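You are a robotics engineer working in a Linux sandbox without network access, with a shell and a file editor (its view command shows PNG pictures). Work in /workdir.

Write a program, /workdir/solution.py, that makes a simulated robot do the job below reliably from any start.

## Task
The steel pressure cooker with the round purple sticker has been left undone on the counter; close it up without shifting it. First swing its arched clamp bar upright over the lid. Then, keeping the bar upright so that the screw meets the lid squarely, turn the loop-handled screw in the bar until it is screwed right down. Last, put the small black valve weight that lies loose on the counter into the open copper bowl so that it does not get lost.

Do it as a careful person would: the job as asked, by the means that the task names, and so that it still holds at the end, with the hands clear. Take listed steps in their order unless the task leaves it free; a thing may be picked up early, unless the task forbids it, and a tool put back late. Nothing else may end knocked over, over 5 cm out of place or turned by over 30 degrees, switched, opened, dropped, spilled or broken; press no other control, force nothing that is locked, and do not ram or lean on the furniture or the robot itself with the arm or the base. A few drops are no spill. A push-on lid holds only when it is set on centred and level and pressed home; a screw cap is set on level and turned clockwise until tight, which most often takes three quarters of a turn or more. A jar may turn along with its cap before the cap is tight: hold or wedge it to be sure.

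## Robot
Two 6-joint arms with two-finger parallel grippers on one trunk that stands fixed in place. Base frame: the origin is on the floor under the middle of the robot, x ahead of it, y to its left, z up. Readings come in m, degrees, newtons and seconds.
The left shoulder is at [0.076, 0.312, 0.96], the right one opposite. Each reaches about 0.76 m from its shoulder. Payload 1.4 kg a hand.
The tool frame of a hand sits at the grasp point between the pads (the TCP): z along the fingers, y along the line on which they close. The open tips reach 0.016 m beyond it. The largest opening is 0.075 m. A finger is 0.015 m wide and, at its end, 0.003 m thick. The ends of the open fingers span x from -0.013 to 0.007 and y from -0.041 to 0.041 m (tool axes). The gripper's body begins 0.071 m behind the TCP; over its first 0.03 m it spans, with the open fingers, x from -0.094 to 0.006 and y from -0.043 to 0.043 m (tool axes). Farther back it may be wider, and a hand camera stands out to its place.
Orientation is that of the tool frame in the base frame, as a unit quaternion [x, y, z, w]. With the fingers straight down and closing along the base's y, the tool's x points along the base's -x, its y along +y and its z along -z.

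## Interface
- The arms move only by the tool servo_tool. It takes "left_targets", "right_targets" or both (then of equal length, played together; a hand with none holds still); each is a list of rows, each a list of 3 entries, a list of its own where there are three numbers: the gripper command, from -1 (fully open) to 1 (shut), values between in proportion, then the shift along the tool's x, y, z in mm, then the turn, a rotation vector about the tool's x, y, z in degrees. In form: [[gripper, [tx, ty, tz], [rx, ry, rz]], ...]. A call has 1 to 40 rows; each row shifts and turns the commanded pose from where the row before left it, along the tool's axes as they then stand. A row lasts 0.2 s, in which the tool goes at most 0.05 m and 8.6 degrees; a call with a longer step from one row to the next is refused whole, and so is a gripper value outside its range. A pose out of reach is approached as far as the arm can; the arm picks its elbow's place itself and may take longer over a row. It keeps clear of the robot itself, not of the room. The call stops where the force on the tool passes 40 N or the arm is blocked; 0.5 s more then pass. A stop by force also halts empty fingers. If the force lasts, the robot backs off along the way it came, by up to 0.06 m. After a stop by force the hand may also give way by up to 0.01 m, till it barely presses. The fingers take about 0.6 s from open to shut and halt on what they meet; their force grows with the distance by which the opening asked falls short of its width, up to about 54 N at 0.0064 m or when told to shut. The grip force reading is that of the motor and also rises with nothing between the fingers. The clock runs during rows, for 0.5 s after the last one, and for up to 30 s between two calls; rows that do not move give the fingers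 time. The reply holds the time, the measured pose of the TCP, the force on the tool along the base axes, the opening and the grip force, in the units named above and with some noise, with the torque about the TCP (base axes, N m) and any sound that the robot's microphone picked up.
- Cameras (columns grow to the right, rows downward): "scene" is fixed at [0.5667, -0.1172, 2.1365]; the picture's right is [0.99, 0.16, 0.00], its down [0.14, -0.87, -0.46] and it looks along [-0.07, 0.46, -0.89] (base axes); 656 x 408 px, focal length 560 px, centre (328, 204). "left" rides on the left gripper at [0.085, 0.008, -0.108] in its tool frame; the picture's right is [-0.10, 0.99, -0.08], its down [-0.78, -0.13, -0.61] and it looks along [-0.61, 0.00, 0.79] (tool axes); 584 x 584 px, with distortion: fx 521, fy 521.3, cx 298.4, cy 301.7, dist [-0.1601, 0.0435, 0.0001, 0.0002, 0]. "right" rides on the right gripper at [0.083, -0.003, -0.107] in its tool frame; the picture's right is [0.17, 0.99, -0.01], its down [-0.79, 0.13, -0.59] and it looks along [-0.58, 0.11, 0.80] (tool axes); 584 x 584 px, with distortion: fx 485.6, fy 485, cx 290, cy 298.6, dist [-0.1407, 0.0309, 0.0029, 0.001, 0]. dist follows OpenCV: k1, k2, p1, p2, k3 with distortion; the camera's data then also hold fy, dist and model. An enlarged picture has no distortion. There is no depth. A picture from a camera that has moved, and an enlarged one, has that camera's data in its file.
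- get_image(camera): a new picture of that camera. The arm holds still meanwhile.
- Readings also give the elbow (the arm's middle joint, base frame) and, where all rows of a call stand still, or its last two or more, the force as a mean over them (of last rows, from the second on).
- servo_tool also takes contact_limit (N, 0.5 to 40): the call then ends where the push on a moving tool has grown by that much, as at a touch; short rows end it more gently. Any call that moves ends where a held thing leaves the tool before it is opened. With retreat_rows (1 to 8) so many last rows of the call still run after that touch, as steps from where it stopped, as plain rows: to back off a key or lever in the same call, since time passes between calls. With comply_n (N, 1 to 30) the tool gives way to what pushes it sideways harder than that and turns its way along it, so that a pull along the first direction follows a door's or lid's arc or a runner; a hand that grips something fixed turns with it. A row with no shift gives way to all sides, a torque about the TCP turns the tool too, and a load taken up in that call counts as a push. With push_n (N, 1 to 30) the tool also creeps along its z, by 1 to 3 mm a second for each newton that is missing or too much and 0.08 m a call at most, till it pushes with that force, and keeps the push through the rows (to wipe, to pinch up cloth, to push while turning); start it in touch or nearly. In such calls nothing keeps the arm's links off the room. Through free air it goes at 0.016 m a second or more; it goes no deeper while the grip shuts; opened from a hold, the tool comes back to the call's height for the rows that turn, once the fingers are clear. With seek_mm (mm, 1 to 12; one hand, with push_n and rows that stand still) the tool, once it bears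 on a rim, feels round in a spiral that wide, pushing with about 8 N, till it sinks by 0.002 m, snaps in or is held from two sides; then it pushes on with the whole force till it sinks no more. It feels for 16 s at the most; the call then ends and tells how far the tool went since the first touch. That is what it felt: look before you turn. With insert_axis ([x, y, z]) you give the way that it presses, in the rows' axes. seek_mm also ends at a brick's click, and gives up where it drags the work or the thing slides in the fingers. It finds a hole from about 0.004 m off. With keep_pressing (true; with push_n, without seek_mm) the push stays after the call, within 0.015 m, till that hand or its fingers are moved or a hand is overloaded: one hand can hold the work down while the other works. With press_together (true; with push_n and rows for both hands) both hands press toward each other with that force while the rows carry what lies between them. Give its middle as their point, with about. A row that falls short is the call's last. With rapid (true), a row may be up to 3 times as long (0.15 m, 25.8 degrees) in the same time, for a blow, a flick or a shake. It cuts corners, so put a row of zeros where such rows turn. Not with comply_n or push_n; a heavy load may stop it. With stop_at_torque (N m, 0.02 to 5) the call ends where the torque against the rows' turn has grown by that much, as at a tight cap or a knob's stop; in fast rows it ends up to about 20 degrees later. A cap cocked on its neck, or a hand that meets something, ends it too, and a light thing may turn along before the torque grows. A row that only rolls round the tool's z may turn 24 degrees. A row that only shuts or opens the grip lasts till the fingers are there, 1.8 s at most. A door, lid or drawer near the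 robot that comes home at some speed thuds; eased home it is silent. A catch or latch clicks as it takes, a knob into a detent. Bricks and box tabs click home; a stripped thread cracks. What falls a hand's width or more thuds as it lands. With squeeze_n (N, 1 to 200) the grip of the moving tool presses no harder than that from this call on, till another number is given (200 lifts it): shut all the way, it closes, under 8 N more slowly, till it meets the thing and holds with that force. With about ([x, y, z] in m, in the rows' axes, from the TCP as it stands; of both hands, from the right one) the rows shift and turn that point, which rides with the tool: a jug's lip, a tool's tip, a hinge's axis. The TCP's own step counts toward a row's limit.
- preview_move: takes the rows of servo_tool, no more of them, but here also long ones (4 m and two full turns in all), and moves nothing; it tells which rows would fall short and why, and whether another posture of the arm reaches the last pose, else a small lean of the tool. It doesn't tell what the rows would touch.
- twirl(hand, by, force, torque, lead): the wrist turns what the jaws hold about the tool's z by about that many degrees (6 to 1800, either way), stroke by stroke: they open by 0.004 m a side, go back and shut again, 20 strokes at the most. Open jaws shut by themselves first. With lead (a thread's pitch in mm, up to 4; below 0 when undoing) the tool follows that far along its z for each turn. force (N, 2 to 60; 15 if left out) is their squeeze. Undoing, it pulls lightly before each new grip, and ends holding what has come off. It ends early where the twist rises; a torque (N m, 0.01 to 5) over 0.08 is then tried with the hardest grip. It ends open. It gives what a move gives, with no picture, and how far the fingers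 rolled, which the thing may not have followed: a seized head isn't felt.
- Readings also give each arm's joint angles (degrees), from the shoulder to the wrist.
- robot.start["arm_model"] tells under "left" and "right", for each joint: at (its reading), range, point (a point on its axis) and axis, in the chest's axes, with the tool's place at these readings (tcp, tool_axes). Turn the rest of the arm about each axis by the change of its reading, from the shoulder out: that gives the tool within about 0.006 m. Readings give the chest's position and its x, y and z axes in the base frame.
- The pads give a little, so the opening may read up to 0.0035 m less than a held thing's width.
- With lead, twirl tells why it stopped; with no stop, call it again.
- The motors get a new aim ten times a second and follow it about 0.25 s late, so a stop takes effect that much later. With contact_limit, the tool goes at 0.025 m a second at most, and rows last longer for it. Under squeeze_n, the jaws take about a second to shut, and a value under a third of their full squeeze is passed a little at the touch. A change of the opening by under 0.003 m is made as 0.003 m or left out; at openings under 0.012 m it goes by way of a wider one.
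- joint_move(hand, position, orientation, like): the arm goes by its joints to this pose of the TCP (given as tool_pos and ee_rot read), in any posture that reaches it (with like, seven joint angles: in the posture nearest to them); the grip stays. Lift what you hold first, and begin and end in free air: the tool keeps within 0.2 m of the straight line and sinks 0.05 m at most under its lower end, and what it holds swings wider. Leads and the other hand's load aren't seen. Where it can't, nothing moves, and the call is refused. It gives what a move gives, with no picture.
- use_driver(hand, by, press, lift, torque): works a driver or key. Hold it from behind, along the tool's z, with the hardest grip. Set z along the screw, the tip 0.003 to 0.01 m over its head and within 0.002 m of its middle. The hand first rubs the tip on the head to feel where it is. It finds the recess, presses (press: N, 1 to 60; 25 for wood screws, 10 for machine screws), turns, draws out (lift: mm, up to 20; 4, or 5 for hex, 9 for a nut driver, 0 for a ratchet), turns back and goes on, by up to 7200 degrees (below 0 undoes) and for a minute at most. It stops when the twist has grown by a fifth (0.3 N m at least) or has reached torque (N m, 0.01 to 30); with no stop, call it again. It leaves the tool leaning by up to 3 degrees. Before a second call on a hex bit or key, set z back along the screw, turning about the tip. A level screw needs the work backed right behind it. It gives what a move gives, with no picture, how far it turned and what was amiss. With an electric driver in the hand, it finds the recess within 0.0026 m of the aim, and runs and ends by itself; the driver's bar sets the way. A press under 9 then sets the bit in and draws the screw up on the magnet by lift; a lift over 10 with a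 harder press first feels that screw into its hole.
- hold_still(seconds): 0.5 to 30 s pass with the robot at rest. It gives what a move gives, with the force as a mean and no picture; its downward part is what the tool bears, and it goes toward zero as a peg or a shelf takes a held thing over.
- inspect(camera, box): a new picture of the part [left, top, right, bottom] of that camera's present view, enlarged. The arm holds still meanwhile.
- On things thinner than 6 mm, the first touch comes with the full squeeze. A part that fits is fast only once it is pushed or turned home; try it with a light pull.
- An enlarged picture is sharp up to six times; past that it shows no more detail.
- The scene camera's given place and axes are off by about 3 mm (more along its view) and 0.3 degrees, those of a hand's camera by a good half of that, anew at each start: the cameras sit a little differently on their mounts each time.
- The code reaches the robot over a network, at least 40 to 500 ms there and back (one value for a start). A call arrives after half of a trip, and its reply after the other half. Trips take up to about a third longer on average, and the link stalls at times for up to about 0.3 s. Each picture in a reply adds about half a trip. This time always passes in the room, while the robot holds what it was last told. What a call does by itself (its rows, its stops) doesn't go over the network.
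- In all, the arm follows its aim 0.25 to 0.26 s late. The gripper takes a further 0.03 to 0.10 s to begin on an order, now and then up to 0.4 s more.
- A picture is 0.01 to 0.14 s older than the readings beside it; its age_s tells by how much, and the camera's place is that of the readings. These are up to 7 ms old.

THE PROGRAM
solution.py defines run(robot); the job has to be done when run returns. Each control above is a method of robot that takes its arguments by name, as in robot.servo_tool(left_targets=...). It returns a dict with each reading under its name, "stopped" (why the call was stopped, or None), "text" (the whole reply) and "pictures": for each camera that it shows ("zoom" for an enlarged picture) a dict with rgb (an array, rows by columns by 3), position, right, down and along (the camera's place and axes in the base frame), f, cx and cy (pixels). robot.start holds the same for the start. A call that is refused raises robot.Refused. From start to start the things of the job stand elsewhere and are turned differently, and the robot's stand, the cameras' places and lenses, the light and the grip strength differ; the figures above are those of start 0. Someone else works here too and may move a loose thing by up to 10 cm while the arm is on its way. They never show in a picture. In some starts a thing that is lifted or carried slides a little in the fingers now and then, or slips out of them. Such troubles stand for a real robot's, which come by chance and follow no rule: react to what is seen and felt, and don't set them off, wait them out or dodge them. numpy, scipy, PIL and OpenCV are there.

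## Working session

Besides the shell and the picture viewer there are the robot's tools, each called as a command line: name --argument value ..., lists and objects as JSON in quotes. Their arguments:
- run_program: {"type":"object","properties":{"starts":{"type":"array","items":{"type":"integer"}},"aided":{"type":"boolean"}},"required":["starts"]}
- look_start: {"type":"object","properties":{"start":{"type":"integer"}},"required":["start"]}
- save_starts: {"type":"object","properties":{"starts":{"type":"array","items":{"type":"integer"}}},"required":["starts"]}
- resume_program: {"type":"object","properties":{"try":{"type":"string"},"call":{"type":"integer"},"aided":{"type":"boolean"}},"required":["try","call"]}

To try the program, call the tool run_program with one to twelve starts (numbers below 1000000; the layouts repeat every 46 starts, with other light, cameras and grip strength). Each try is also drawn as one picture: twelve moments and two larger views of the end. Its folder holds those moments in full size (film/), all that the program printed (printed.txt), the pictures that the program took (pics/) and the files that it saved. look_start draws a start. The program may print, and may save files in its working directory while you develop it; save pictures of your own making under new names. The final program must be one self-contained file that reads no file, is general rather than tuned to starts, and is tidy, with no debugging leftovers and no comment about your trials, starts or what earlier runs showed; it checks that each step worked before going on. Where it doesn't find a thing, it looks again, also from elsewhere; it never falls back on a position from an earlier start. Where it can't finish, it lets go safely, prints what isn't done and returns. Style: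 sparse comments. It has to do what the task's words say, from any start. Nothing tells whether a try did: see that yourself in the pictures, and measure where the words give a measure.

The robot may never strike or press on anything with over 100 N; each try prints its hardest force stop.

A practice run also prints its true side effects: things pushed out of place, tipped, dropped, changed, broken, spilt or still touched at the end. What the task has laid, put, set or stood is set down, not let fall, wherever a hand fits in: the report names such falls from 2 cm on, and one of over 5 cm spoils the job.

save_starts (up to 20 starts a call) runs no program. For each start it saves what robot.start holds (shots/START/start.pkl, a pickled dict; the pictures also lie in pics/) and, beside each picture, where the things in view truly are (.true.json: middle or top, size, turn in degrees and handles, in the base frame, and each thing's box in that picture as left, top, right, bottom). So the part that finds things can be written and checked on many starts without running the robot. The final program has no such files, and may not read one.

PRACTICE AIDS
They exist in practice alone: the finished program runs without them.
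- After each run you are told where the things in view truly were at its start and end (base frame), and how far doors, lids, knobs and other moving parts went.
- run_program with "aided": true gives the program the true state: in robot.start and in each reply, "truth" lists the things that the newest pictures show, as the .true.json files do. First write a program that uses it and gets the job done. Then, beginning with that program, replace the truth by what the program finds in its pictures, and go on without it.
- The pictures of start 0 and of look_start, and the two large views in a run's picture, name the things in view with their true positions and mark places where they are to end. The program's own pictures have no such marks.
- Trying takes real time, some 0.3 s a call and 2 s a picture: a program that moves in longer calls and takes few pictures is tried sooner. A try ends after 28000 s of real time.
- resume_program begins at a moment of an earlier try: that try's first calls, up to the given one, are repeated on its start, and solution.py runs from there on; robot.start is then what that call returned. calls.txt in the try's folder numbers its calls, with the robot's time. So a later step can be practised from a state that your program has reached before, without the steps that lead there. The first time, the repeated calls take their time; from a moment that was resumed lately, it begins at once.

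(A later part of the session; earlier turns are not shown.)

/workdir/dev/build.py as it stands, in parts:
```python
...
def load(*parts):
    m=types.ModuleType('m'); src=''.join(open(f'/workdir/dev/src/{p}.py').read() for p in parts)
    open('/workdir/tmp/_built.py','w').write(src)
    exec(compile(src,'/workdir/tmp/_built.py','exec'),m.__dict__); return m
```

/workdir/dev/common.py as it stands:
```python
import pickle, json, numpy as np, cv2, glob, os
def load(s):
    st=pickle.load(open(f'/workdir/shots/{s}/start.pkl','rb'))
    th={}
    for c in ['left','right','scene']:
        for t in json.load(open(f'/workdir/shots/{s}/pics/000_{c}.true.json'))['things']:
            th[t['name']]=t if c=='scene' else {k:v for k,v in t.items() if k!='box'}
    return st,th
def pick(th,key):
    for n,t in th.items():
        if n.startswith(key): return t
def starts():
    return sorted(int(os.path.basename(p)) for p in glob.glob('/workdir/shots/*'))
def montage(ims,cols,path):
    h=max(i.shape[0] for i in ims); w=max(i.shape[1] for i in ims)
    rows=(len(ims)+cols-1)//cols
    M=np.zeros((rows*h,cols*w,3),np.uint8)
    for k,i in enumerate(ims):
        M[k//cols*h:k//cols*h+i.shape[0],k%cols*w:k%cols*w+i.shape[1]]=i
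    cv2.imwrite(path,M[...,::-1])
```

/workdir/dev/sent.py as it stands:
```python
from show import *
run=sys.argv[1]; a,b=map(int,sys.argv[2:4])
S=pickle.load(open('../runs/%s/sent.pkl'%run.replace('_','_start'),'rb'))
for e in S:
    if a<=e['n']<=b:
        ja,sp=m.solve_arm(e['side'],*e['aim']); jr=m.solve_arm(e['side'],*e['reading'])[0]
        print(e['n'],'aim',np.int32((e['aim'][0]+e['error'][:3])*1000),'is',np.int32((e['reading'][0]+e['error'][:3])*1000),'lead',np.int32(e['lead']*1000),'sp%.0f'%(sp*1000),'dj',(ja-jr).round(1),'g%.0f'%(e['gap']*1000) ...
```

```bash
cd /workdir/dev; cat src/a_geom.py src/b_arm.py src/d_model.py
```

```text
"""Close the pressure cooker and put its valve weight into the copper bowl."""
from collections import Counter
from contextlib import suppress
from itertools import product
from typing import NamedTuple

import cv2
import numpy as np
from scipy.ndimage import gaussian_filter1d
from scipy.optimize import minimize
from scipy.spatial import ConvexHull
from scipy.spatial.distance import cdist
from scipy.spatial.transform import Rotation

X, Y, UP = np.eye(3)
SIDES = {"left": 1, "right": -1}


class Failed(Exception):
    pass


# ---------------------------------------------------------------- geometry

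def unit(v):
    v = np.asarray(v, float)
    return v / np.maximum(np.linalg.norm(v, axis=-1, keepdims=True), 1e-12)


def length(v):
    return np.linalg.norm(v, axis=-1)


def turn(axis, degrees):
    return cv2.Rodrigues(axis * np.radians(degrees))[0]


def heading(degrees):
    a = np.radians(degrees)
    return np.stack([np.cos(a), np.sin(a), np.zeros_like(a)], -1)


def bearing(v):
    return np.degrees(np.arctan2(v[1], v[0]))


def wrap(angle, period=360):
    return (angle + period / 2) % period - period / 2


def attitude(yaw, pitch, roll=0):
    """Tool axes for fingers that point along yaw and dip by pitch."""
    return turn(UP, yaw) @ turn(Y, 90 + pitch) @ turn(UP, roll)


def backed_off(pose, distance):
    return pose[0] - distance * pose[1][:, 2], pose[1]


def raised(pose, height):
    return pose[0] + height * UP, pose[1]


def between(start, end, step, angle):
    """Poses on the straight way from start to end."""
    shift, spin = end[0] - start[0], Rotation.from_matrix(start[1].T @ end[1]).as_rotvec(degrees=True)
    count = int(np.ceil(max(length(shift) / step, length(spin) / angle, 1)))
    return [(start[0] + part * shift, start[1] @ turn(spin, part)) for part in np.arange(1, count + 1) / count]


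def resample(points, spacing):
    points = np.asarray(points, float)
    run = np.r_[0, np.cumsum(length(np.diff(points[:, :3], axis=0)))]
    at = np.linspace(0, run[-1], max(2, int(run[-1] / spacing) + 1))
    return np.column_stack([np.interp(at, run, column) for column in points.T])


def shortfall(value, wanted, tolerated):
    return (max(0, wanted - value) / tolerated)**2


def cheapest(cost, *ranges):
    """The lowest cost on a grid, polished by a local search, and where it lies."""
    steps = np.diag([values[1] - values[0] for values in ranges]) / 2
    results = [minimize(lambda x: cost(*x), start, method="Nelder-Mead",
                        options=dict(initial_simplex=np.r_[[start], start + steps], maxfev=200))
               for start in sorted(product(*ranges), key=lambda x: cost(*x))[:3]]
    best = min(results, key=lambda result: result.fun)
    return best.fun, best.x


# ---------------------------------------------------------------- arms

JOINT_LOW = np.array([-148, -88, 2, -88, 2, -118])
JOINT_HIGH = np.array([173, 118, 175, 88, 178, 118])
UPPER_ARM, FOREARM, WRIST_LINK, ELBOW_CRANK = 0.264, 0.2522, 0.074, 13.76
WRIST_TO_TCP = np.array([0.044, 0, 0.1663])
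TIP = np.array([0.001, 0, 0.016])
MAX_GAP = 0.075
FOLDED = [-45, 110, 50, 90, 0]
NO_ERROR = np.zeros(6)
ERROR_SPREAD = np.array([0.009, 0.009, 0.009, 2.2, 2.2, 2.2])


def arm_root(side):
    return np.array([0.06, 0.3 * SIDES[side], 0.96])


def solve_arm(side, pos, axes):
    """Joint angles for a tool pose, and the reach that is left over."""
    sign = SIDES[side]
    wrist = pos - axes @ WRIST_TO_TCP - arm_root(side)
    swing = bearing(wrist)
    ahead, across, fingers = heading(swing), heading(swing + 90), axes[:, 2]
    dip = np.arctan2(fingers @ ahead, fingers[2]) % (2 * np.pi)
    yaw = np.degrees(np.arcsin(np.clip(fingers @ across, -1, 1)))
    unrolled = ahead * np.cos(dip) - UP * np.sin(dip)
    roll = np.degrees(np.arctan2(-unrolled @ axes[:, 1], unrolled @ axes[:, 0]))
    out = wrist @ ahead - 0.02 - WRIST_LINK * np.sin(dip)
    high = wrist[2] - WRIST_LINK * np.cos(dip)
    span = np.hypot(out, high)
    bend = np.arccos(np.clip((span**2 - UPPER_ARM**2 - FOREARM**2) / (2 * UPPER_ARM * FOREARM), -1, 0.99))
    shoulder = np.degrees(np.arctan2(out, high)
                          - np.arctan2(FOREARM * np.sin(bend), UPPER_ARM + FOREARM * np.cos(bend)))
    elbow = np.degrees(bend) + ELBOW_CRANK
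    joints = [-sign * swing, shoulder, elbow, np.degrees(dip) - shoulder - elbow, 90 + sign * yaw, -sign * roll]
    return np.array(joints), UPPER_ARM + FOREARM - span


def place_arm(side, joints):
    """The tool pose at these joint angles, and the arm's corners from the shoulder to the wrist."""
    sign = SIDES[side]
    plane, dip = turn(UP, -sign * joints[0]), sum(joints[1:4])
    links = (UPPER_ARM, joints[1]), (FOREARM, joints[1] + joints[2] - ELBOW_CRANK), (WRIST_LINK, dip)
    corners = arm_root(side) + np.cumsum([0.02 * X] + [size * turn(Y, a)[:, 2] for size, a in links], 0) @ plane.T
    axes = plane @ turn(Y, dip) @ turn(X, sign * (90 - joints[4])) @ turn(UP, -sign * joints[5])
    return (corners[-1] + axes @ WRIST_TO_TCP, axes), corners


def reachable(side, poses, spare=0.004, margin=4):
    for pos, axes in poses:
        joints, left_over = solve_arm(side, pos, axes)
        if left_over < spare or np.any(joints < JOINT_LOW + margin) or np.any(joints > JOINT_HIGH - margin):
            return False
    return True


def nearest_pose(side, pos, axes):
    for _ in range(4):
        (reached, axes), _ = place_arm(side, np.clip(solve_arm(side, pos, axes)[0], JOINT_LOW, JOINT_HIGH))
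    return reached, axes


def joint_route(side, postures):
    return [place_arm(side, joints)[0] for start, end in zip(postures, postures[1:])
            for joints in np.linspace(start, end, int(np.abs(end - start).max() / 4) + 2)[1:]]


def arm_points(side, pose):
    return resample(place_arm(side, solve_arm(side, *pose)[0])[1], 0.03)


FINGER = np.vstack([resample(edge, 0.005) for edge in (
    [(0.006, 0, 0.016), (0.007, 0, -0.07)],
    [(0.006, 0.003, 0.016), (0.007, 0.008, 0), (0.007, 0.017, -0.03), (0.007, 0.036, -0.066)],
    [(-0.004, 0, 0.016), (-0.04, 0, -0.04), (-0.09, 0, -0.064)],
    [(-0.004, 0.003, 0.016), (-0.04, 0.015, -0.04), (-0.09, 0.015, -0.064)])])
PALM = np.array(list(product(np.linspace(-0.094, 0.006, 6), np.linspace(-0.045, 0.045, 6), (-0.071, -0.1))))
BARREL = np.array([(-0.044, 0, z) + 0.032 * heading(a) for a in range(0, 360, 45) for z in (-0.13, -0.165, -0.2)])
CUBE = np.array(list(product((-1, 0, 1), repeat=3)))
CAMERA = np.r_[0.012 * CUBE @ turn(Y, 38) + (0.093, 0, -0.118), resample([(0, 0, -0.12), (0.08, 0, -0.12)], 0.015)]
BODY, BALL = np.vstack([PALM, BARREL, CAMERA]), unit(CUBE)


def finger_points(gap):
    finger = FINGER + Y * gap / 2
    return np.r_[finger, finger * (1, -1, 1)]


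def hand_points(gap):
    return np.r_[finger_points(gap), BODY]


def hand_parts(pose, gap):
    """The fingers and the hand's body, each as a convex cloud of points."""
    return [pose[0] + part @ pose[1].T for part in (*np.split(finger_points(gap), 2), PALM, BARREL)]


class Arm:
    """One arm. Its readings are off by error (a shift and a turn), and its soft joints trail their aim by lead."""

    def __init__(self, robot, side):
        self.robot, self.side = robot, side
        self.read(robot.start)
        self.aim, self.grip = self.reading, -1.0
        self.error, self.doubt, self.lead = NO_ERROR, 1.0, np.zeros(3)

    def read(self, reply):
        self.reading = (np.array(reply[f"{self.side}_tool_pos"]),
                        Rotation.from_quat(reply[f"{self.side}_ee_rot"]).as_matrix())
        self.gap, self.joints = reply[f"{self.side}_finger_gap"], list(reply[f"{self.side}_joint angles"])

    def truly(self, pose):
        return pose[0] + self.error[:3], turn(self.error[3:], 1) @ pose[1]

    def as_read(self, pose):
        return pose[0] - self.error[:3], turn(self.error[3:], -1) @ pose[1]

    @property
    def pose(self):
        return self.truly(self.reading)

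    @property
    def posture(self):
        return solve_arm(self.side, *self.aim)[0]

    @property
    def holding(self):
        return self.grip == 1 and self.gap > 0.003

    def reaches(self, poses, spare=0.006, margin=4):
        return reachable(self.side, map(self.as_read, poses), spare, margin)

    def strain(self, pose):
        """A cost that grows as the pose nears the end of the arm's reach or of a joint's range."""
        joints, left_over = solve_arm(self.side, *self.as_read(pose))
        margin = np.minimum(joints - JOINT_LOW, JOINT_HIGH - joints).min()
        return shortfall(left_over, 0.025, 0.012) + shortfall(left_over, 0.005, 0.002) + shortfall(margin, 10, 2)

    def anchor(self):
        """Rows are steps from an aim that the robot doesn't tell; a move by the joints sets that aim."""
        pos, axes = self.aim
        with suppress(self.robot.Refused):
            self.read(self.robot.joint_move(hand=self.side, position=pos.tolist(), like=self.joints,
                                            orientation=Rotation.from_matrix(axes).as_quat().tolist()))

    def send(self, rows, **options):
        """Tells whether the rows were run to their end."""
        reply = self.robot.servo_tool(**{f"{self.side}_targets": rows}, **options)
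        self.read(reply)
        if not reply["stopped"] and "out of reach" not in reply["text"]:
            return True
        self.aim = self.reading
        if reply["stopped"]:
            self.lead = np.zeros(3)
            raise Failed(reply["stopped"])
        return False

    def follow(self, poses, step=0.035):
        goals = [(pos + self.lead, axes) for pos, axes in map(self.as_read, poses)]
        while goals:
            aims = [self.aim]
            for goal in goals:
                for pose in between(aims[-1], goal, step, 7):
                    aims += between(aims[-1], nearest_pose(self.side, *pose), 0.045, 8)
            rows = [[self.grip, ((end[0] - start[0]) @ start[1] * 1000).tolist(),
                     Rotation.from_matrix(start[1].T @ end[1]).as_rotvec(degrees=True).tolist()]
                    for start, end in zip(aims, aims[1:])]
            self.aim = aims[-1]
            if all(self.send(rows[first:first + 40]) for first in range(0, len(rows), 40)):
                return
            del goals[:1 + np.argmin([length(pos - self.reading[0]) for pos, _ in goals])]

    def take(self, *postures):
        self.lead, self.doubt = np.zeros(3), 1.0
        self.follow(map(self.truly, joint_route(self.side, np.array([self.posture, *postures]))))

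    def track(self, poses, step=0.006):
        for pose in poses:
            self.follow([pose], step)
            self.lead = np.clip(0.2 * self.lead + 0.8 * (self.aim[0] - self.reading[0]), -0.014, 0.014)

    def settle(self, pose, step=0.008):
        for _ in range(4):
            self.track([pose], step)
            if length(self.pose[0] - pose[0]) < 0.0025:
                break

    def jaws(self, gap, squeeze=200):
        self.grip = float(1 - 2 * gap / MAX_GAP)
        for _ in range(3):
            with suppress(Failed):
                self.send([[self.grip, [0, 0, 0], [0, 0, 0]]] * 2, squeeze_n=squeeze)
                return


# ---------------------------------------------------------------- the cooker's shape
# Lengths are in m at scale 1, from the middle of the hinge, with the screw right down.

BAR = [(0, 0.1136, 0.012, 0.0106), (0.02, 0.1091, 0.0111, 0.0096), (0.04, 0.1002, 0.0093, 0.0084),
       (0.06, 0.0888, 0.0075, 0.0065), (0.082, 0.0728, 0.0061, 0.0052)]
STRAP = [(0.0862, -0.012, 0.0017, 0.0078), (0.0867, 0.081, 0.0017, 0.0078)]
LOOP = [(0.009, 0.1436), (0.0184, 0.1435), (0.032, 0.146), (0.0406, 0.1531), (0.0406, 0.161), (0.0356, 0.1689),
        (0.0248, 0.173), (0.012, 0.1721), (0, 0.1717)]
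ROD_RADIUS, LID_RADIUS, LID_HEIGHT, CUP_RADIUS, CUP_HEIGHT = 0.0045, 0.0619, 0.0521, 0.0109, 0.0713
LOOP_HEIGHT, BOSS_HEIGHT, HINGE_HEIGHT, COUNTER_HEIGHT = 0.158, 0.144, 0.0924, 0.9
BOWL_WALL = resample([(-0.048, 0.043), (-0.034, 0.0515), (-0.018, 0.0545), (-0.004, 0.056)], 0.002)
CROWN_HEIGHT, BARE_SPINDLE, THREAD_PITCH, SHUT_ANGLE = 0.124, 0.0156, 0.00496, 8


def mirrored(rods):
    return np.r_[rods, rods * [1, -1, 1, 1, 1, 1, -1, 1]]


YOKE_RODS = mirrored(np.r_[rod(BAR)[1:], rod(STRAP, 0.006)])
SCREW_RODS = mirrored(rod([(y, z, ROD_RADIUS, ROD_RADIUS) for y, z in LOOP], 0.0028))


class Cooker(NamedTuple):
    """The bar tilts toward yaw; the loop is turned anticlockwise from the bar and lifted by the thread."""
    x: float
    y: float
    rise: float
    scale: float
    yaw: float
    tilt: float
    loop: float
    lift: float

    @property
    def hinge(self):
        return np.array([self.x, self.y, self.counter + HINGE_HEIGHT * self.scale])

    @property
    def counter(self):
        return COUNTER_HEIGHT * self.scale + self.rise

    @property
    def middle(self):
        return self.point(0.13, self.tilt)

    def frame(self, tilt):
        return turn(UP, self.yaw) @ turn(Y, tilt)

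    def point(self, height, tilt=0):
        return self.hinge + self.scale * height * self.frame(tilt)[:, 2]

    @property
    def unscrewed(self):
        return 360 * self.lift / THREAD_PITCH

    @property
    def seat(self):
        """The loop's angle once the screw is down."""
        return self.loop - self.unscrewed

    @property
    def seats(self):
        """The seats that go with the loop's angle, half a turn apart, the nearest first."""
        return [SHUT_ANGLE + 180 * (int((self.loop + 22 - SHUT_ANGLE) // 180) - more) for more in range(9)]

    def seated_at(self, seat):
        return self._replace(lift=(self.loop - seat) * THREAD_PITCH / 360)

    def facing(self, yaw):
        """An upright bar looks the same from both sides."""
        if self.tilt < 3 and abs(wrap(self.yaw - yaw)) > 90:
            return self._replace(yaw=self.yaw + 180, tilt=-self.tilt)
        return self

    def pot_clearance(self, points):
        local = (points - self.hinge) / self.scale
        radius, height = length(local[:, :2]), local[:, 2]
        return self.scale * np.maximum(radius - np.interp(height, [0, 0.04], [0.08, 0.064]),
                                       height - np.interp(radius, [0.04, 0.064], [0.085, 0.055])).min()

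    def clearance(self, points):
        local = (points - self.hinge) @ self.frame(self.tilt) / self.scale
        loop = (SCREW_RODS[::3, :3] + self.lift * UP) @ turn(UP, -self.loop)
        return min(self.pot_clearance(points), cdist(local, np.r_[YOKE_RODS[::2, :3], loop]).min() - 0.01)

    def lid_outline(self, eye):
        rim, tangents, _ = ring(self.point(LID_HEIGHT), LID_RADIUS * self.scale, 70)
        facing = np.sum(unit(eye - rim) * (UP + 0.5 * np.cross(tangents, UP)), axis=1) > 0
        return joined((rim, tangents, facing), ring(self.point(CUP_HEIGHT), CUP_RADIUS * self.scale, 14))

    def yoke_outline(self, eye):
        heights = np.r_[np.linspace(0.127, 0.136 + self.lift, 9), np.linspace(0.083, 0.097, 5)]
        spindle = np.array([(0, 0, z, ROD_RADIUS, ROD_RADIUS, 0, 0, 1) for z in heights])
        return rod_outline(np.r_[spindle, YOKE_RODS], self.hinge, self.frame(self.tilt), self.scale, eye)

    def outline(self, eye):
        frame = self.frame(self.tilt) @ turn(UP, self.loop)
        return joined(rod_outline(SCREW_RODS, self.point(self.lift, self.tilt), frame, self.scale, eye),
                      self.yoke_outline(eye), self.lid_outline(eye))


class Lid(Cooker):
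    outline = Cooker.lid_outline


class Yoke(Cooker):
    outline = Cooker.yoke_outline


class Fingertips(NamedTuple):
    pose: tuple
    gap: float

    def outline(self, eye):
        local = np.array([point for point in finger_points(self.gap) if point[2] > -0.022])
        points = self.pose[0] + local @ self.pose[1].T
        hull = ConvexHull((points - eye)[:, :2] / (points - eye)[:, 2:]).vertices
        rows = resample(np.c_[points, local[:, 2]][np.r_[hull, hull[0]]], 0.001)
        return rows[:, :3], unit(np.gradient(rows[:, :3], axis=0)), rows[:, 3] > -0.015


def through_disc(points, eye, middle, radius):
    crossing = points + (eye - points) * ((middle[2] - points[:, 2]) / (eye[2] - points[:, 2]))[:, None]
    return length(crossing - middle) < radius


class Weight(NamedTuple):
    """A stem with a wider head; it leans toward yaw when it has fallen over."""
    x: float
    y: float
    floor: float
    scale: float
    yaw: float = 0.0
    lean: float = 0.0

    @property
    def middle(self):
        return np.array([self.x, self.y, self.floor + 0.0095 * self.scale])

    @property
    def frame(self):
        return turn(UP, self.yaw) @ turn(Y, self.lean)

    @property
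    def head(self):
        return self.middle + 0.0065 * self.scale * self.frame[:, 2]

    def moved_to(self, place):
        return self._replace(x=place[0], y=place[1])

    def outline(self, eye):
        eye, parts = (eye - self.middle) @ self.frame / self.scale, []
        for height, radius, slope in ((0.0095, 0.0088, 0.3), (0.0035, 0.0105, 0.3), (-0.0095, 0.0077, 0)):
            points, tangents, _ = ring(height * UP, radius, 32)
            on_flank = np.sum((eye - points) * (np.cross(tangents, UP) + slope * UP), axis=1) > 0
            parts.append((points, tangents, on_flank | ((eye[2] > height) == (height > 0.009))))
        aside = 0.0077 * unit(np.cross(UP, eye))
        stem = np.array([height * UP + sign * aside for height in np.linspace(-0.0085, 0.0015, 7) for sign in (1, -1)])
        points, tangents, facing = joined(*parts, (stem, np.tile(UP, (14, 1)), np.ones(14, bool)))
        hidden = (points[:, 2] < 0.003) & (eye[2] > 0.004) & through_disc(points, eye, 0.0035 * UP, 0.0105)
        return self.middle + self.scale * points @ self.frame.T, tangents @ self.frame.T, facing & ~hidden


class Bowl(NamedTuple):
    """The rim is a little oval, by stretch along x and by shear along the diagonal."""
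    x: float
    y: float
    floor: float
    scale: float
    stretch: float = 0.0
    shear: float = 0.0

    @property
    def middle(self):
        return np.array([self.x, self.y, self.floor + 0.049 * self.scale])

    def headroom(self, points, margin):
        """How far these points may sink before they come within margin of the bowl or the counter."""
        radii = self.scale * np.array([0.039, 0.048, 0.055, 0.06, 0.061]) + margin * np.array([-1, -1, -1, 1, 1])
        heights = self.scale * np.interp(length((points - self.middle)[:, :2]), radii, [0.002, 0.016, 0.05, 0.05, 0])
        return (points[:, 2] - self.floor - heights - margin).min()

    def wall_outline(self, eye, side):
        depths, radii = self.scale * BOWL_WALL.T
        view = eye - self.middle
        cosine = (radii + np.gradient(radii, depths) * (view[2] - depths)) / length(view[:2])
        around = bearing(view) + side * np.degrees(np.arccos(cosine.clip(-1, 1)))
        points = self.middle + depths[:, None] * UP + radii[:, None] * heading(around)
        return points, unit(np.gradient(points, axis=0)), abs(cosine) < 0.9

    def outline(self, eye):
        rim, tangents, _ = ring(self.middle, 0.058 * self.scale, 90)
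        near = np.sum((eye - rim) * (rim - self.middle), axis=1) > 0
        base, along, _ = ring(self.middle - 0.047 * self.scale * UP, 0.0415 * self.scale, 60)
        above = eye[2] > self.middle[2]
        points, tangents, facing = joined((rim, tangents, near | above), self.wall_outline(eye, 1), self.wall_outline(eye, -1),
                                          (base, along, above & through_disc(base, eye, self.middle, 0.054 * self.scale)))
        oval = np.array([[self.stretch, self.shear, 0], [self.shear, -self.stretch, 0], [0, 0, 0]])
        return points + (points - self.middle) @ oval, tangents, facing
```

```bash
cd /workdir/dev; cat src/e_find.py src/z_spy.py; cat lg.py; cat t48.py t52.py
```

```text
# ---------------------------------------------------------------- finding things

WORKPLACE, WORKPLACE_SIZE = (0.58, 0.1), (0.42, 0.95)
LID_SPREAD = Cooker(0.01, 0.01, 0, 0, 0, 0, 0, 0)
COOKER_SPREAD = Cooker(0.01, 0.01, 0, 0, 4, 4, 10, 0.002)
BOWL_SPREAD = Bowl(0.01, 0.01, 0, 0, 0.02, 0.02)
WEIGHT_SPREAD = Weight(0.005, 0.005, 0, 0, 10)


def cooker_guesses(scene):
    top = scene.from_above(np.r_[WORKPLACE, 1.04], WORKPLACE_SIZE, 0.002)
    field, lid_height, guesses = top.directions(1), COUNTER_HEIGHT + HINGE_HEIGHT + LID_HEIGHT, []
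    for pixel, radius, _ in top.circles(np.arange(24, 39, 0.7), 14):
        scale = radius * top.eye[2] / (top.focal * LID_RADIUS + radius * lid_height)
        x, y, _ = top.on_level(pixel, lid_height * scale)
        models = [Cooker(x, y, 0, scale, *angles, 0.013) for angles in product(range(0, 360, 4), (70, 0), (45, 135))]
        guesses.append(best_fit(top.likeliest(field, models, 16), Cooker(0.01, 0.01, 0, 0.04, 4, 3, 20, 0), top, 4, 4))
    return sorted(guesses, key=lambda model: -support(model, top))


def posed(cooker, view, leeway=18):
    """The cooker as it stands in this picture, searched for part by part near its last known place."""
    lids = [Lid(*cooker)._replace(x=cooker.x + x, y=cooker.y + y) for x, y in product((-0.008, 0, 0.008), repeat=2)]
    lid, field = best_fit(lids, LID_SPREAD, view, 12, 9), view.directions(2)
    yokes = [Yoke(*lid)._replace(yaw=lid.yaw + more, tilt=tilt)
             for more in range(-leeway, leeway + 1, 2) for tilt in range(0, 72, 2)]
    yokes = view.likeliest(field, yokes, 8, lambda a, b: abs(a.yaw - b.yaw) + abs(a.tilt - b.tilt) > 7)
    models = [Cooker(*yoke)._replace(loop=yoke.loop + more) for yoke in [lid, *yokes] for more in range(-90, 90, 4)]
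    models = [Cooker(*lid), *view.likeliest(field, models[:45], 1),
              *view.likeliest(field, models, 8, lambda a, b: length(np.subtract(a, b)) > 9)]

    def merit(fit):
        return support(fit, view) - 0.003 * (abs(fit.yaw - cooker.yaw) + np.clip(abs(fit.tilt - cooker.tilt), 10, 45))

    return max((refine(model, COOKER_SPREAD, [view])[0] for model in models), key=merit)


def measured(guess, view):
    """Like posed, but the cooker's size and the screw's lift are found as well."""
    spread = COOKER_SPREAD._replace(scale=0.03, lift=0.003)
    fits = [best_fit([cooker._replace(scale=cooker.scale + more) for more in np.arange(-0.03, 0.031, 0.01)], spread, view, 12)
            for cooker in (guess, posed(guess, view))]
    cooker = posed(max(fits, key=lambda fit: support(fit, view)), view)
    return best_fit([cooker._replace(lift=lift) for lift in np.arange(0, 0.016, 0.002)], spread, view, 0)


def seen_twice(cooker, view, close, error, spread):
    """The cooker and the hand's error that best fit both the fixed camera's view and the hand's."""
    fits = [refine(cooker._replace(loop=cooker.loop + more), COOKER_SPREAD._replace(lift=0), [view, close],
                   error, spread, error) for more in (0, 7, 15, -12)]
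    return max(fits, key=lambda fit: support(fit[0], view) + support(fit[0], close, fit[1]))


def spindle_lift(cooker, view, error):
    """The screw's lift, from the length of dark spindle between the bar and the loop, and how clearly that shows."""
    heights, axis = np.arange(0.11, 0.175, 0.0004), cooker.frame(cooker.tilt)[:, 2]
    aside = unit(np.cross(axis, cooker.middle - view.eye))
    strip = [view.at(view.rgb, view.project(cooker.point(heights[:, None], cooker.tilt) + offset * aside, error))
             for offset in np.linspace(-0.0025, 0.0025, 11)]
    steps = 5 * gaussian_filter1d(np.log(np.mean(strip, -1) + 15).mean(0), 1.5, order=1)
    options = [(np.sqrt(max(-steps[low], 0) * max(steps[high], 0)) - abs(steps[low + 6:high - 5]).max(),
                heights[high] - heights[low] - BARE_SPINDLE)
               for low in np.flatnonzero(abs(heights - CROWN_HEIGHT) < 0.006) for high in range(low + 34, low + 90)]
    clarity, lift = max(options)
    return lift, np.clip(clarity, 0, 0.5)


def fingertip_shift(fingers, view):
    """The shift to where the fixed camera shows the fingertips, if they are plainly not where they should be."""
    field, tip = view.directions(1.5), fingers.pose[0] + fingers.pose[1] @ TIP
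    (near, _), (far, shift) = (view.best_shift(field, fingers, None, reach) for reach in (4, 48))
    if far < max(1.7 * near, (0.44 + 0.0015 * abs(shift)) * view.trace(fingers)[2].sum(), 27):
        return np.zeros(3)
    return view.on_level(view.project(tip) + shift, tip[2]) - tip


def bowl_guesses(scene, cooker):
    level = Bowl(*WORKPLACE, cooker.counter, cooker.scale)
    top = scene.from_above(level.middle, WORKPLACE_SIZE, 0.002)
    guesses = []
    for pixel, _, _ in top.circles(cooker.scale * np.array([28, 29, 30]), 25):
        x, y, _ = top.on_level(pixel, level.middle[2])
        guesses.append(refine(level._replace(x=x, y=y), BOWL_SPREAD, [top])[0])
    return sorted(guesses, key=lambda bowl: -bowl_likeness(bowl, top))


def bowl_likeness(bowl, view):
    wall = np.vstack([ring(bowl.middle, r * bowl.scale)[0] for r in (0.02, 0.035, 0.05)])
    red, green, blue = np.log(view.at(view.rgb, view.project(wall)) + 10.0).T
    return support(bowl, view) * np.clip(np.median(red - green) / 0.4, 0, 1)


def colours_around(view, middle, radii):
    return np.array([view.at(view.rgb, view.project(ring(middle, radius)[0])) for radius in radii], float)


def hue(colours):
    tones = np.log(colours + 15)
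    return tones - tones.mean(-1, keepdims=True)


def warmth(colours):
    return np.maximum(np.float32(colours[..., 0]) - colours[..., 2], 0) + 5


def darkness(weight, view):
    """How much darker than the ground the head's flank is; glare may make its top look bright."""
    light = np.log(colours_around(view, weight.head, weight.scale * np.r_[0.007:0.0115:0.0005, 0.018]).max(-1) + 15)
    return np.median(light[-1]) - np.percentile(light[:-1].min(0), 60)


def blackness(weight, view):
    """From 0 to 1: how plainly a dark, colourless thing lies here, with wood or copper around it."""
    inside, around = (colours_around(view, weight.middle, weight.scale * np.linspace(first, first + 0.006, 7))
                      for first in (0.002, 0.016))
    cold = 1 - np.percentile(warmth(inside), 70) / np.percentile(warmth(around), 30)
    dark = 1 - (np.percentile(inside[..., 0], 15) + 5) / (np.median(around[..., 0]) + 5)
    return max(cold, 0) * np.clip(2 * dark, 0, 1)


def black_spots(top, level):
    warm = warmth(top.rgb)
    lack = cv2.medianBlur(np.uint8(warm.clip(0, 255)), 31) / cv2.GaussianBlur(warm, (0, 0), 3.5)
    rows, columns = np.nonzero((lack == cv2.dilate(lack, np.ones((11, 11)))) & (lack > 1.25))
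    spots = [level.moved_to(top.on_level(pixel, level.middle[2])) for pixel in columns + 1j * rows]
    return [(blackness(spot, top), spot) for spot in spots]


def weight_guesses(view, cooker):
    """Round or black spots of the weight's size with the counter's colour all around, likeliest first."""
    level = Weight(*WORKPLACE, cooker.counter, cooker.scale)
    top = view.from_above(level.head, WORKPLACE_SIZE, 0.0015)
    spots = [(0.7 * black, spot) for black, spot in black_spots(top, level)]
    for pixel, _, roundness in top.circles(cooker.scale * np.array([5.8, 6.5, 7.2]), 150):
        spot = level.moved_to(top.on_level(pixel, level.head[2]))
        spots.append((roundness * (0.5 + np.clip(darkness(spot, top), 0, 0.5)), spot))
    wood = np.median(hue(colours_around(view, cooker.point(-HINGE_HEIGHT), (0.13, 0.15, 0.17))), (0, 1))

    def likeness(score, spot):
        ground = hue(colours_around(top, spot.head, (0.018, 0.024, 0.03)))
        return score * np.exp(-(length(ground - wood) / 0.2)**2).mean()

    kept = []
    for score, spot in sorted(((likeness(score, spot), spot) for score, spot in spots), reverse=True):
        in_reach = min(length(spot.middle - arm_root(side)) for side in SIDES) < 0.8
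        if (score > 0.15 and in_reach and view.at(view.clear, view.project(spot.middle))
                and all(length(spot.middle - other.middle) > 0.015 for other in kept)):
            kept.append(spot)
    return kept


def is_weight(weight, view):
    return support(weight, view) * min(max(darkness(weight, view), blackness(weight, view)), 0.7) > 0.36


def weight_poses(weight):
    return [weight._replace(yaw=yaw, lean=lean) for yaw, lean in [(0, 0), (0, 180), *product(range(0, 360, 20), [80])]]




import pickle, time as _time, sys as _sys
LOG=open('log.txt','w')
def log(*a): print(*a,file=LOG,flush=True)
def r1(v,k=1000): return np.round(np.array(v)*k).astype(int).tolist()
class Spy:
    def __init__(s,robot):
        s.r=robot; s.start=robot.start; s.Refused=robot.Refused; s.th={}; s.pics=[]; s.n=0; s.stack=[]; s.job=None; s.t=0; s.note(robot.start,{}); s.c0=s.cooker()
    def note(s,r,kw):
        for t in r.get('truth',[]):
            for k in ('yoke','clamp screw','pressure cooker valve','copper weighing'):
                if t['name'].startswith(k): s.th[k.replace(' weighing','')]=dict(t,n=s.n)
        s.t=r.get('time',s.t)
        if 'left_tool_pos' in r: s.reading={k:v for k,v in r.items() if k.endswith(('tool_pos','ee_rot','gap'))}
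        for k,p in r.get('pictures',{}).items():
            j=s.job
            s.pics.append(dict(tag='/'.join(s.stack),n=s.n,name=k,camera=kw.get('camera'),cam=p,truth=dict(s.th),reading=s.reading,cooker=j and j.cooker and tuple(j.cooker),bowl=j and j.bowl and tuple(j.bowl),arms=j and {a.side:(a.error,a.doubt,a.gap) for a in j.arms.values()}))
    def __getattr__(s,n):
        def f(**kw):
            r=getattr(s.r,n)(**kw); s.n+=1; s.note(r,kw)
            if r.get('stopped') or 'out of reach' in r['text']: t=r['stopped'] or r['text'][r['text'].index('out of reach'):].split('\n')[0][48:]; log('STOP',s.n,t[:100])
            return r
        return f
    def cooker(s):
        if 'yoke' not in s.th or 'clamp screw' not in s.th: return None
        y,sc=s.th['yoke'],s.th['clamp screw']; piv=np.array(y['pivot']); lift=0.0141*sc['now']/1023; S=length(np.array(sc['centre'])-piv)/(0.1574+lift)
        return Cooker(piv[0],piv[1],piv[2]-0.9924*S,S,bearing(y['axis'])-90,y['now'],8+sc['now'],lift)
    def txt(s):
        c=s.cooker()
        return '%.0f/%.0f/%.0fmm/%.0f'%(c.tilt,c.loop-8,length(c.hinge-s.c0.hinge)*1000,wrap(c.yaw-s.c0.yaw)) if c else ''
def _wrap(name):
    old=getattr(Job,name)
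    def f(self,*a,**k):
        S=self.robot; S.job=self; S.stack.append(name); out='EXC'
        try: out=old(self,*a,**k); return out
        except Failed as e: out='FAILED '+str(e); raise
        finally:
            S.stack.pop(); c=self.cooker; arm=a[0] if a and isinstance(a[0],Arm) else None; t=''
            if name=='watch' and c: t='seen %.1f/%.0f(lift%+.0f) true %s'%(c.tilt,c.unscrewed,100*np.diff(sorted([0,*self.evidence.values()]))[-1],S.txt()); S.pics[-1]['after']=tuple(c)
            if name in('watch','align') and arm: t+=' err %s %s'%(r1(arm.error[:3]),r1(arm.error[3:],10))
            if name in('watch','align') or name[:4]=='spot': t+=' sup %.2f'%LAST[0]
            if name=='align': S.pics[-1].update(model=(type(a[1]).__name__,tuple(a[1])),result=arm.error); t+=' '+type(a[1]).__name__+(' UNSEEN' if out is None else '')
            if name[:4]=='spot' and isinstance(out,tuple): S.pics[-1].update(model=(type(out).__name__,tuple(out)),result=None); t+=' %s'%np.round(out,3).tolist()
            if name=='spot_weight': w=S.th.get('pressure cooker valve',{}); t+=' true %s %s'%(w.get('centre'),w.get('tilt'))
            if name in('travel','pick','place','pull'): t+=' %s %s gap %.1f'%(arm.side,r1(solve_arm(arm.side,*arm.reading)[0],1),arm.gap*1000)
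            if name=='plan_fetch': t+=' %s %.0f'%(arm.side,out[0])
            if name=='stroke': t+=' skew %.0f'%wrap(c.yaw+180-bearing(a[1]@WEDGE[:,2]))
            if not (name=='align' and S.stack[-1]=='watch'): log(' '*len(S.stack)+name,S.n,t,out if isinstance(out,(str,bool,np.bool_)) else '')
    setattr(Job,name,f)
for _n in list(vars(Job)):
    if not _n.startswith('_') and _n not in('room','zoom','look','view_of','persist','best_arm','check_upright','seated','count_turns','close_in','search','withdraw','look_out') and callable(getattr(Job,_n)): _wrap(_n)
LAST=[0]; _support=support
def support(*a): LAST[0]=_support(*a); return LAST[0]
_fs=fingertip_shift
def fingertip_shift(*a):
    s=_fs(*a)
    if s.any(): log('STOP',0,'   TIP',r1(s))
    return s
_send=Arm.send; SENT=[]
def _sd(self,rows,**k):
    aim=self.aim
    try: return _send(self,rows,**k)
    finally: SENT.append(dict(n=self.robot.n,tag='/'.join(self.robot.stack),side=self.side,aim=aim,reading=self.reading,joints=self.joints,gap=self.gap,error=self.error,lead=self.lead,grip=self.grip))
Arm.send=_sd
_run=run
ATTEMPTS=OPT.get('attempts',3)
if OPT.get('collect'):
    _stow=Job.stow_weight
    def _sw(self):
        if not hasattr(self,'collected'):
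            self.collected=self.withdraw(); self.robot.stack.append('collect')
            for g in weight_guesses(self.look('scene'),self.cooker)[:6]: self.zoom('scene',g.middle,0.09); self.robot.pics[-1]['guess']=tuple(g)
            self.robot.stack.pop()
        _stow(self)
    Job.stow_weight=_sw
if OPT.get('swing'): Job.turn_screw=lambda self:None
if OPT.get('noweight'): Job.stow_weight=lambda self:None
def run(robot):
    S=Spy(robot)
    try: _run(S)
    finally:
        pickle.dump(S.pics,open('data.pkl','wb')); pickle.dump(SENT,open('sent.pkl','wb')); print('END',S.txt(),'cpu %.0f'%_time.process_time())
# lg.py run... : compact trace of true state per look
import sys,re,glob
for a in sys.argv[1:]:
    for p in sorted(glob.glob('/workdir/runs/%s/log.txt'%(a.replace('_','_start') if '_' in a else a+'_*'))):
        o=[]; last=None; lifts=[]; wrong=0
        for l in open(p):
            w=l.split(); k=re.search(r'seen (\S+)/(\S+)\(lift(\S+)\) true (\S*)',l)
            if k:
                t=(k[4] if '/' in k[4] else '%.0f/%s/0mm/0'%(float(k[1]),k[2])).replace('-0','0').replace('mm','').split('/')
                if 'err' in l: lifts.append(int(k[3])); wrong+=abs(int(k[2])-int(t[1]))>8
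                s=(t[0],t[2],t[3])
                if s!=last: o.append('%s:%s'%(w[1],'/'.join(t)))
                last=s
            if w[0] in('swing_bar','stroke'): o.append('|')
            if 'FAILED' in l and 'FAILED' not in ''.join(o[-1:]) or 'UNSEEN' in l or 'STOP' in l: o.append('<%s %s %s>'%(w[0],w[1],l[l.find('FAILED'):][:60].strip() if 'FAILED' in l else 'UNSEEN' if 'UNSEEN' in l else l[9:70].strip()))
        print(p.split('/')[-2],' '.join(o),'LIFT',lifts[-1:],'wrong',wrong)
import types
from t22 import *
from multiprocessing import Pool
st,th,c,w,b=layout(5); u=c._replace(tilt=0,lift=0,loop=8)
def one(xy):
    w2=w.moved_to(xy); txt=str(xy)
    for k in m.SIDES:
        a=m.Arm(types.SimpleNamespace(start=st),k); r,rel=m.plan_release(a,b,u); k2,pk=m.plan_pick(a,w2,b,u,rel); k3,pl=m.plan_pull(a,w2,b,u)
        def d(p,g): return '(p%d s%d y%d tipz%d strain%d crowd%d)'%(-np.degrees(np.arcsin(p[1][2,2])),np.degrees(np.arcsin(p[1][2,1])),m.wrap(m.bearing(p[1][:,2])-m.bearing(w2.middle-m.arm_root(k))),1000*((p[0]+p[1]@m.TIP)[2]-c.counter),a.strain(p),m.crowding(u,k,p,g))
        txt+='\n   %s rel%.0f K%.0f%s L%.0f%s%s'%(k,r,k2,d(pk,.044),k3,d(pl[0],0),d(pl[1],0))
    return txt
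print(np.round(c,3),np.round(b,3))
print('\n'.join(Pool(2).map(one,[(.675,-.04),(.714,.024),(.736,-.079),(.69,.02)])))
from show import *
import types
from t22 import layout
for d in data('021_97'):
    if 208<d['n']<234: print(d['n'],d['truth']['pressure cooker valve']['centre'],end=';')
print()
for s in range(46):
    st,th,c,w,b=layout(s); txt=''
    for k in m.SIDES:
        a=m.Arm(types.SimpleNamespace(start=st),k); J=types.SimpleNamespace(cooker=c,bowl=None)
        route=[a.pose]+m.joint_route(k,np.array([a.posture,a.posture-[0,20,0,0,0,0],[a.posture[0],*m.FOLDED]]))
        cl=[c.clearance(p+m.hand_points(.075)@R.T) for p,R in route]; bl=[m.length(p+m.hand_points(.075)@R.T-b.middle).min()-.06 for p,R in route]
        if min(cl)<.06 or min(bl)<.04: txt+=' %s %s %s clear %.0f min %.0f bowl %.0f'%(k,np.round(a.pose[0],2),np.round(a.posture),cl[0]*1000,min(cl)*1000,min(bl)*1000)
    if txt: print(s,txt)
```

```bash
cd /workdir/dev; grep -n "watch\|stroke" /workdir/runs/021_start30/log.txt | tail -32 | cut -c1-130; cat src/c_view.py | sed -n 1,239p | grep -n "def \|class "; cat t53.py
```

```text
12:   watch 32 seen 7.1/1016(lift+2) true 7/1016/4mm/-2 sup 0.59 
13:   watch 34 seen 1.9/1015(lift+2) true 1/1016/4mm/-2 sup 0.52 
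14:   watch 36 seen 0.4/1016(lift+2) true -0/1016/3mm/-2 sup 0.52 
16:  watch 42 seen 0.5/1016(lift+2) true 0/1016/4mm/-2 sup 0.57 
19:  watch 46 seen 0.7/1376(lift+6) true 0/1016/4mm/-2 err [16, 1, -18] [36, 20, -11] sup 0.39 
20:  watch 51 seen 0.3/1016(lift+7) true 0/1016/4mm/-2 err [16, 0, -14] [34, 13, -14] sup 0.27 
21:  stroke 60  skew 51 False
22:  watch 65 seen 0.1/956(lift+24) true 0/956/4mm/-2 err [17, 0, -18] [30, 22, -4] sup 0.40 
23:   watch 76 seen 0.4/880(lift+31) true -0/880/4mm/-2 err [19, -3, -19] [36, 24, -9] sup 0.42 
24:  stroke 83  skew 52 False
25:  watch 87 seen 0.3/775(lift+52) true 0/775/4mm/-2 err [19, 0, -18] [32, 24, -1] sup 0.39 
26:   watch 98 seen 0.3/697(lift+25) true -0/697/4mm/-2 err [18, -3, -19] [34, 24, -5] sup 0.50 
27:  stroke 105  skew 52 False
28:  watch 109 seen 0.1/594(lift+50) true 0/594/4mm/-2 err [19, 0, -18] [33, 24, 0] sup 0.37 
29:   watch 120 seen 0.3/510(lift+46) true -0/510/4mm/-2 err [19, -2, -19] [32, 25, -6] sup 0.39 
30:  stroke 127  skew 51 False
31:  watch 131 seen 0.1/412(lift+59) true 0/412/4mm/-2 err [19, 1, -18] [31, 25, -1] sup 0.37 
32:   watch 142 seen 0.3/336(lift+17) true -0/336/4mm/-2 err [17, -4, -20] [31, 26, -3] sup 0.52 
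33:  stroke 149  skew 51 False
34:  watch 153 seen 0.2/232(lift+46) true 0/232/4mm/-2 err [18, 0, -18] [31, 26, -1] sup 0.39 
35:   watch 164 seen 0.3/154(lift+11) true -0/154/4mm/-2 err [16, -3, -20] [30, 27, -3] sup 0.55 
36:  stroke 171  skew 51 False
37:  watch 175 seen 0.3/51(lift+41) true 0/51/4mm/-2 err [18, 0, -18] [29, 27, -2] sup 0.37 
38:   watch 183 seen 0.1/10(lift+6) true -0/10/4mm/-2 err [16, -4, -20] [30, 26, 3] sup 0.51 
39:   watch 186 seen 0.2/362(lift+14) true -0/2/4mm/-2 err [16, -5, -20] [31, 30, 4] sup 0.40 
40:  stroke 195  skew 51 False
41:  watch 199 seen 2.8/2(lift+5) true 3/2/18mm/-21 err [16, -2, -18] [28, 26, 6] sup 0.50 
42:   watch 205 seen 2.1/2(lift+30) true 2/2/18mm/-21 err [15, -2, -20] [25, 22, 5] sup 0.52 
43:   watch 208 seen 1.6/2(lift+46) true 1/2/18mm/-21 err [15, -2, -20] [27, 19, 2] sup 0.51 
44:  stroke 210  skew 33 True
45:  watch 215 seen 1.6/2(lift+55) true 1/2/18mm/-21 err [17, -1, -19] [31, 22, 4] sup 0.52 
68: watch 253 seen 1.6/2(lift+55) true 1/2/18mm/-21 sup 0.62 
6:class View:
9:    def __init__(self, rgb, eye, axes, focal, centre):
18:    def of(cls, picture):
29:    def from_above(self, middle, half_size, pixel):
38:    def ride_on(self, tcp, error):
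42:    def place(self, error):
49:    def project(self, points, error=None):
55:    def on_level(self, pixel, height, error=None):
61:    def at(self, image, pixels):
65:    def hide(self, points):
71:    def trace(self, model, error=None):
78:    def contrast(self, pixels, normals, offsets):
84:    def match(self, model, error=None):
89:    def nearby_edges(self, pixels, normals, width):
97:    def directions(self, blur):
101:    def agreement(self, field, model, error=None):
105:    def likeliest(self, field, models, count, differ=tuple.__ne__):
112:    def best_shift(self, field, model, error, reach):
123:    def circles(self, radii, count):
138:def lens_matrix(focal, centre):
142:def box_around(picture, view, middle, radius):
150:def refine(model, spread, views, error=NO_ERROR, error_spread=NO_ERROR, likely_error=NO_ERROR):
156:    def split(values):
173:def support(model, view, error=None):
178:def best_fit(models, spread, view, reach, keep=3):
190:def hand_error(model, view, likely, spread, nearer=()):
195:    def shifted(error, pixels):
198:    def slid(error, around, reach):
203:    def fitted(error, around):
206:    def merit(error):
216:def ring(middle, radius, count=40):
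221:def rod(knots, spacing=0.004):
227:def rod_outline(rods, origin, frame, scale, eye):
236:def joined(*outlines):
from show import *
from multiprocessing import Pool
def work(run):
    D=data(run); out=[]
    for i,d in enumerate(D):
        if 'after' in d and d['name'] in m.SIDES and D[i-1]['name']=='zoom':
            c=m.Cooker(*d['after']); true=d['truth']['clamp screw']['now']
            out.append((d['n'],true,*m.spindle_lift(c,view(d),d['result']),c.loop,c.unscrewed,'stroke' in d['tag']))
    return run,out
if __name__=='__main__':
    runs=[p.split('/')[2] for p in sorted(glob.glob('../runs/0*/data.pkl')) if p.split('/')[2]>'017']
    R=dict(Pool(2).map(work,runs,1)); pickle.dump(R,open('../tmp/t53.pkl','wb'))
    for run,o in R.items():
        e=[(r[2]*360/m.THREAD_PITCH-r[1],r[3],r[0]) for r in o]
        if sum(abs(x)>90 and c>.1 for x,c,n in e)>1: print(run,' '.join(('%d:%+d/%d'%(n,x,100*c) if abs(x)>90 else '%d'%(100*c)) for x,c,n in e))
```

```bash
cd /workdir/dev; cat > t54.py <<'E'
import pickle, numpy as np
R=pickle.load(open('../tmp/t53.pkl','rb'))
for st in (False,True):
    A=np.array([(r[2]*360/0.00496-r[1],r[3],r[1]) for o in R.values() for r in o if r[6]==st])
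    for lo,hi in ((0,.1),(.1,.2),(.2,.3),(.3,.4),(.4,.6)):
        s=A[(A[:,1]>=lo)&(A[:,1]<hi)]; e=s[s[:,2]<20]
        print(st,lo,len(s),'bad %.3f'%np.mean(abs(s[:,0])>90),'| end',len(e),'bad %.3f'%np.mean(abs(e[:,0])>90), 'low',int(np.sum(s[:,0]<-90)),'high',int(np.sum(s[:,0]>90)))
print(len(R))
# slips of the tracked loop
for run,o in R.items():
    k=[round((r[4]-8-r[1])/180) for r in o]
    if len(set(k))>1: print(run,k)
E
python3 t54.py
```

```text
False 0 44 bad 0.932 | end 0 bad nan low 26 high 15
False 0.1 4 bad 0.750 | end 0 bad nan low 3 high 0
False 0.2 8 bad 0.250 | end 0 bad nan low 1 high 1
False 0.3 52 bad 0.115 | end 1 bad 0.000 low 2 high 4
False 0.4 448 bad 0.031 | end 56 bad 0.000 low 7 high 7
True 0 20 bad 0.450 | end 14 bad 0.286 low 6 high 3
True 0.1 31 bad 0.129 | end 9 bad 0.111 low 1 high 3
True 0.2 49 bad 0.122 | end 20 bad 0.100 low 1 high 5
True 0.3 35 bad 0.057 | end 12 bad 0.000 low 2 high 0
True 0.4 397 bad 0.053 | end 168 bad 0.012 low 6 high 15
58
018_start13 [-5, -5, -5, -5, -6, -6, -7, -7, -8, -8, -9, -9, -10, -10, -11, -11, -11, -11, -11, -11]
019_start24 [-5, -5, -5, -6, -6, -6, -6, -6, -6, -6, -6, -6, -6, -6, -6, -6, -6, -6, -6]
021_start30 [-5, -5, -5, -5, -5, -5, -5, -5, -5, -5, -5, -5, -5, -5, -5, -5, -6, -6, -6, -6]
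numpy/_core/fromnumeric.py:3860: RuntimeWarning: Mean of empty slice.
  return _methods._mean(a, axis=axis, dtype=dtype,
numpy/_core/_methods.py:144: RuntimeWarning: invalid value encountered in scalar divide
  ret = ret.dtype.type(ret / rcount)
```

```bash
cd /workdir/dev; export OMP_NUM_THREADS=1 OPENBLAS_NUM_THREADS=1; python3 t52.py | tail -n +2; cat t22.py | head -30; python3 sent.py 021_31 0 6
```

```text
1  left [0.31 0.3  0.88] [ -0.   8. 118.  54.  90.  -0.] clear 55 min 55 bowl 371
3  right [ 0.4  -0.3   0.88] [ 0. 27. 93. 60. 90. -0.] clear 35 min 35 bowl 449
20  left [0.31 0.3  1.03] [-0.  5. 88. 87. 90. -0.] clear 19 min 19 bowl 292
28  left [0.3  0.25 0.89] [ 11.   7. 119.  53.  90.  11.] clear 69 min 46 bowl 387
31  right [ 0.4  -0.3   0.88] [ 0. 27. 94. 58. 90. -0.] clear -2 min -9 bowl 398
from show import *
from common import load,pick
im=np.full((1000,1600,3),255,np.uint8)
def layout(s):
    st,th=load(s); T={k:pick(th,k) for k in ('yoke','clamp screw','pressure cooker valve','copper weighing')}
    c=true_cooker(m,T); w=T['pressure cooker valve']['centre']; b=T['copper weighing']['centre']
    return st,th,c,m.Weight(w[0],w[1],c.counter,c.scale),m.Bowl(b[0],b[1],c.counter,c.scale)
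if __name__=='__main__':
  L=[]
  for s in range(46):
    st,th,c,w,b=layout(s); d=[m.length((w.middle-m.arm_root(k))[:2]) for k in m.SIDES]; L.append((min(d),s,th,c,w,b))
  L.sort(key=lambda x:-x[0]); print([(s,round(d*1000)) for d,s,*_ in L])
  for i,(d,s,th,c,w,b) in enumerate(L[:12]):
    o=np.array([i%4*400+200,i//4*333+325]); P=lambda p:tuple(np.int32(o+np.array([-p[1],-p[0]])*270).tolist())
    sub=im.copy()
    for n,t in th.items():
        if 'centre' in t and 'size' in t and t['centre'][2]>0.7:
            cv2.polylines(sub,[np.array([P(np.array(t['centre'])+m.turn(m.UP,t.get('turn',t.get('yaw',0)))@(np.array(t['size'])*[a,b_,0]/2)) for a,b_ in((1,1),(1,-1),(-1,-1),(-1,1))])],True,(150,150,150))
    for k in m.SIDES: cv2.circle(sub,P(m.arm_root(k)),4,(0,0,0),-1); cv2.circle(sub,P(m.arm_root(k)),int(.68*270),(200,200,255))
    cv2.circle(sub,P(c.hinge),int(.08*c.scale*270),(255,0,0),2); cv2.line(sub,P(c.hinge+.087*c.frame(0)[:,1]),P(c.hinge-.087*c.frame(0)[:,1]),(255,0,0),2)
    cv2.circle(sub,P(b.middle),int(.058*270),(0,100,255),2); cv2.circle(sub,P(w.middle),3,(0,0,0),-1); cv2.putText(sub,'%d z%.2f'%(s,c.counter),tuple((o-(40,10)).tolist()),0,.5,(0,0,0))
    sl=np.s_[i//4*333:i//4*333+333,i%4*400:i%4*400+398]; im[sl]=sub[sl]
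  cv2.imwrite('../tmp/a.png',im); print(list(th.values())[-1])
1 aim [ 289  298 1163] is [ 287  299 1162] lead [0 0 0] sp171 dj [-0.2 -0.2  0.4 -0.7 -0.4 -0.1] g75
3 aim [ 289 -298 1163] is [ 287 -298 1163] lead [0 0 0] sp171 dj [-0.8 -0.1  0.5 -0.8 -1.  -0.3] g75
```

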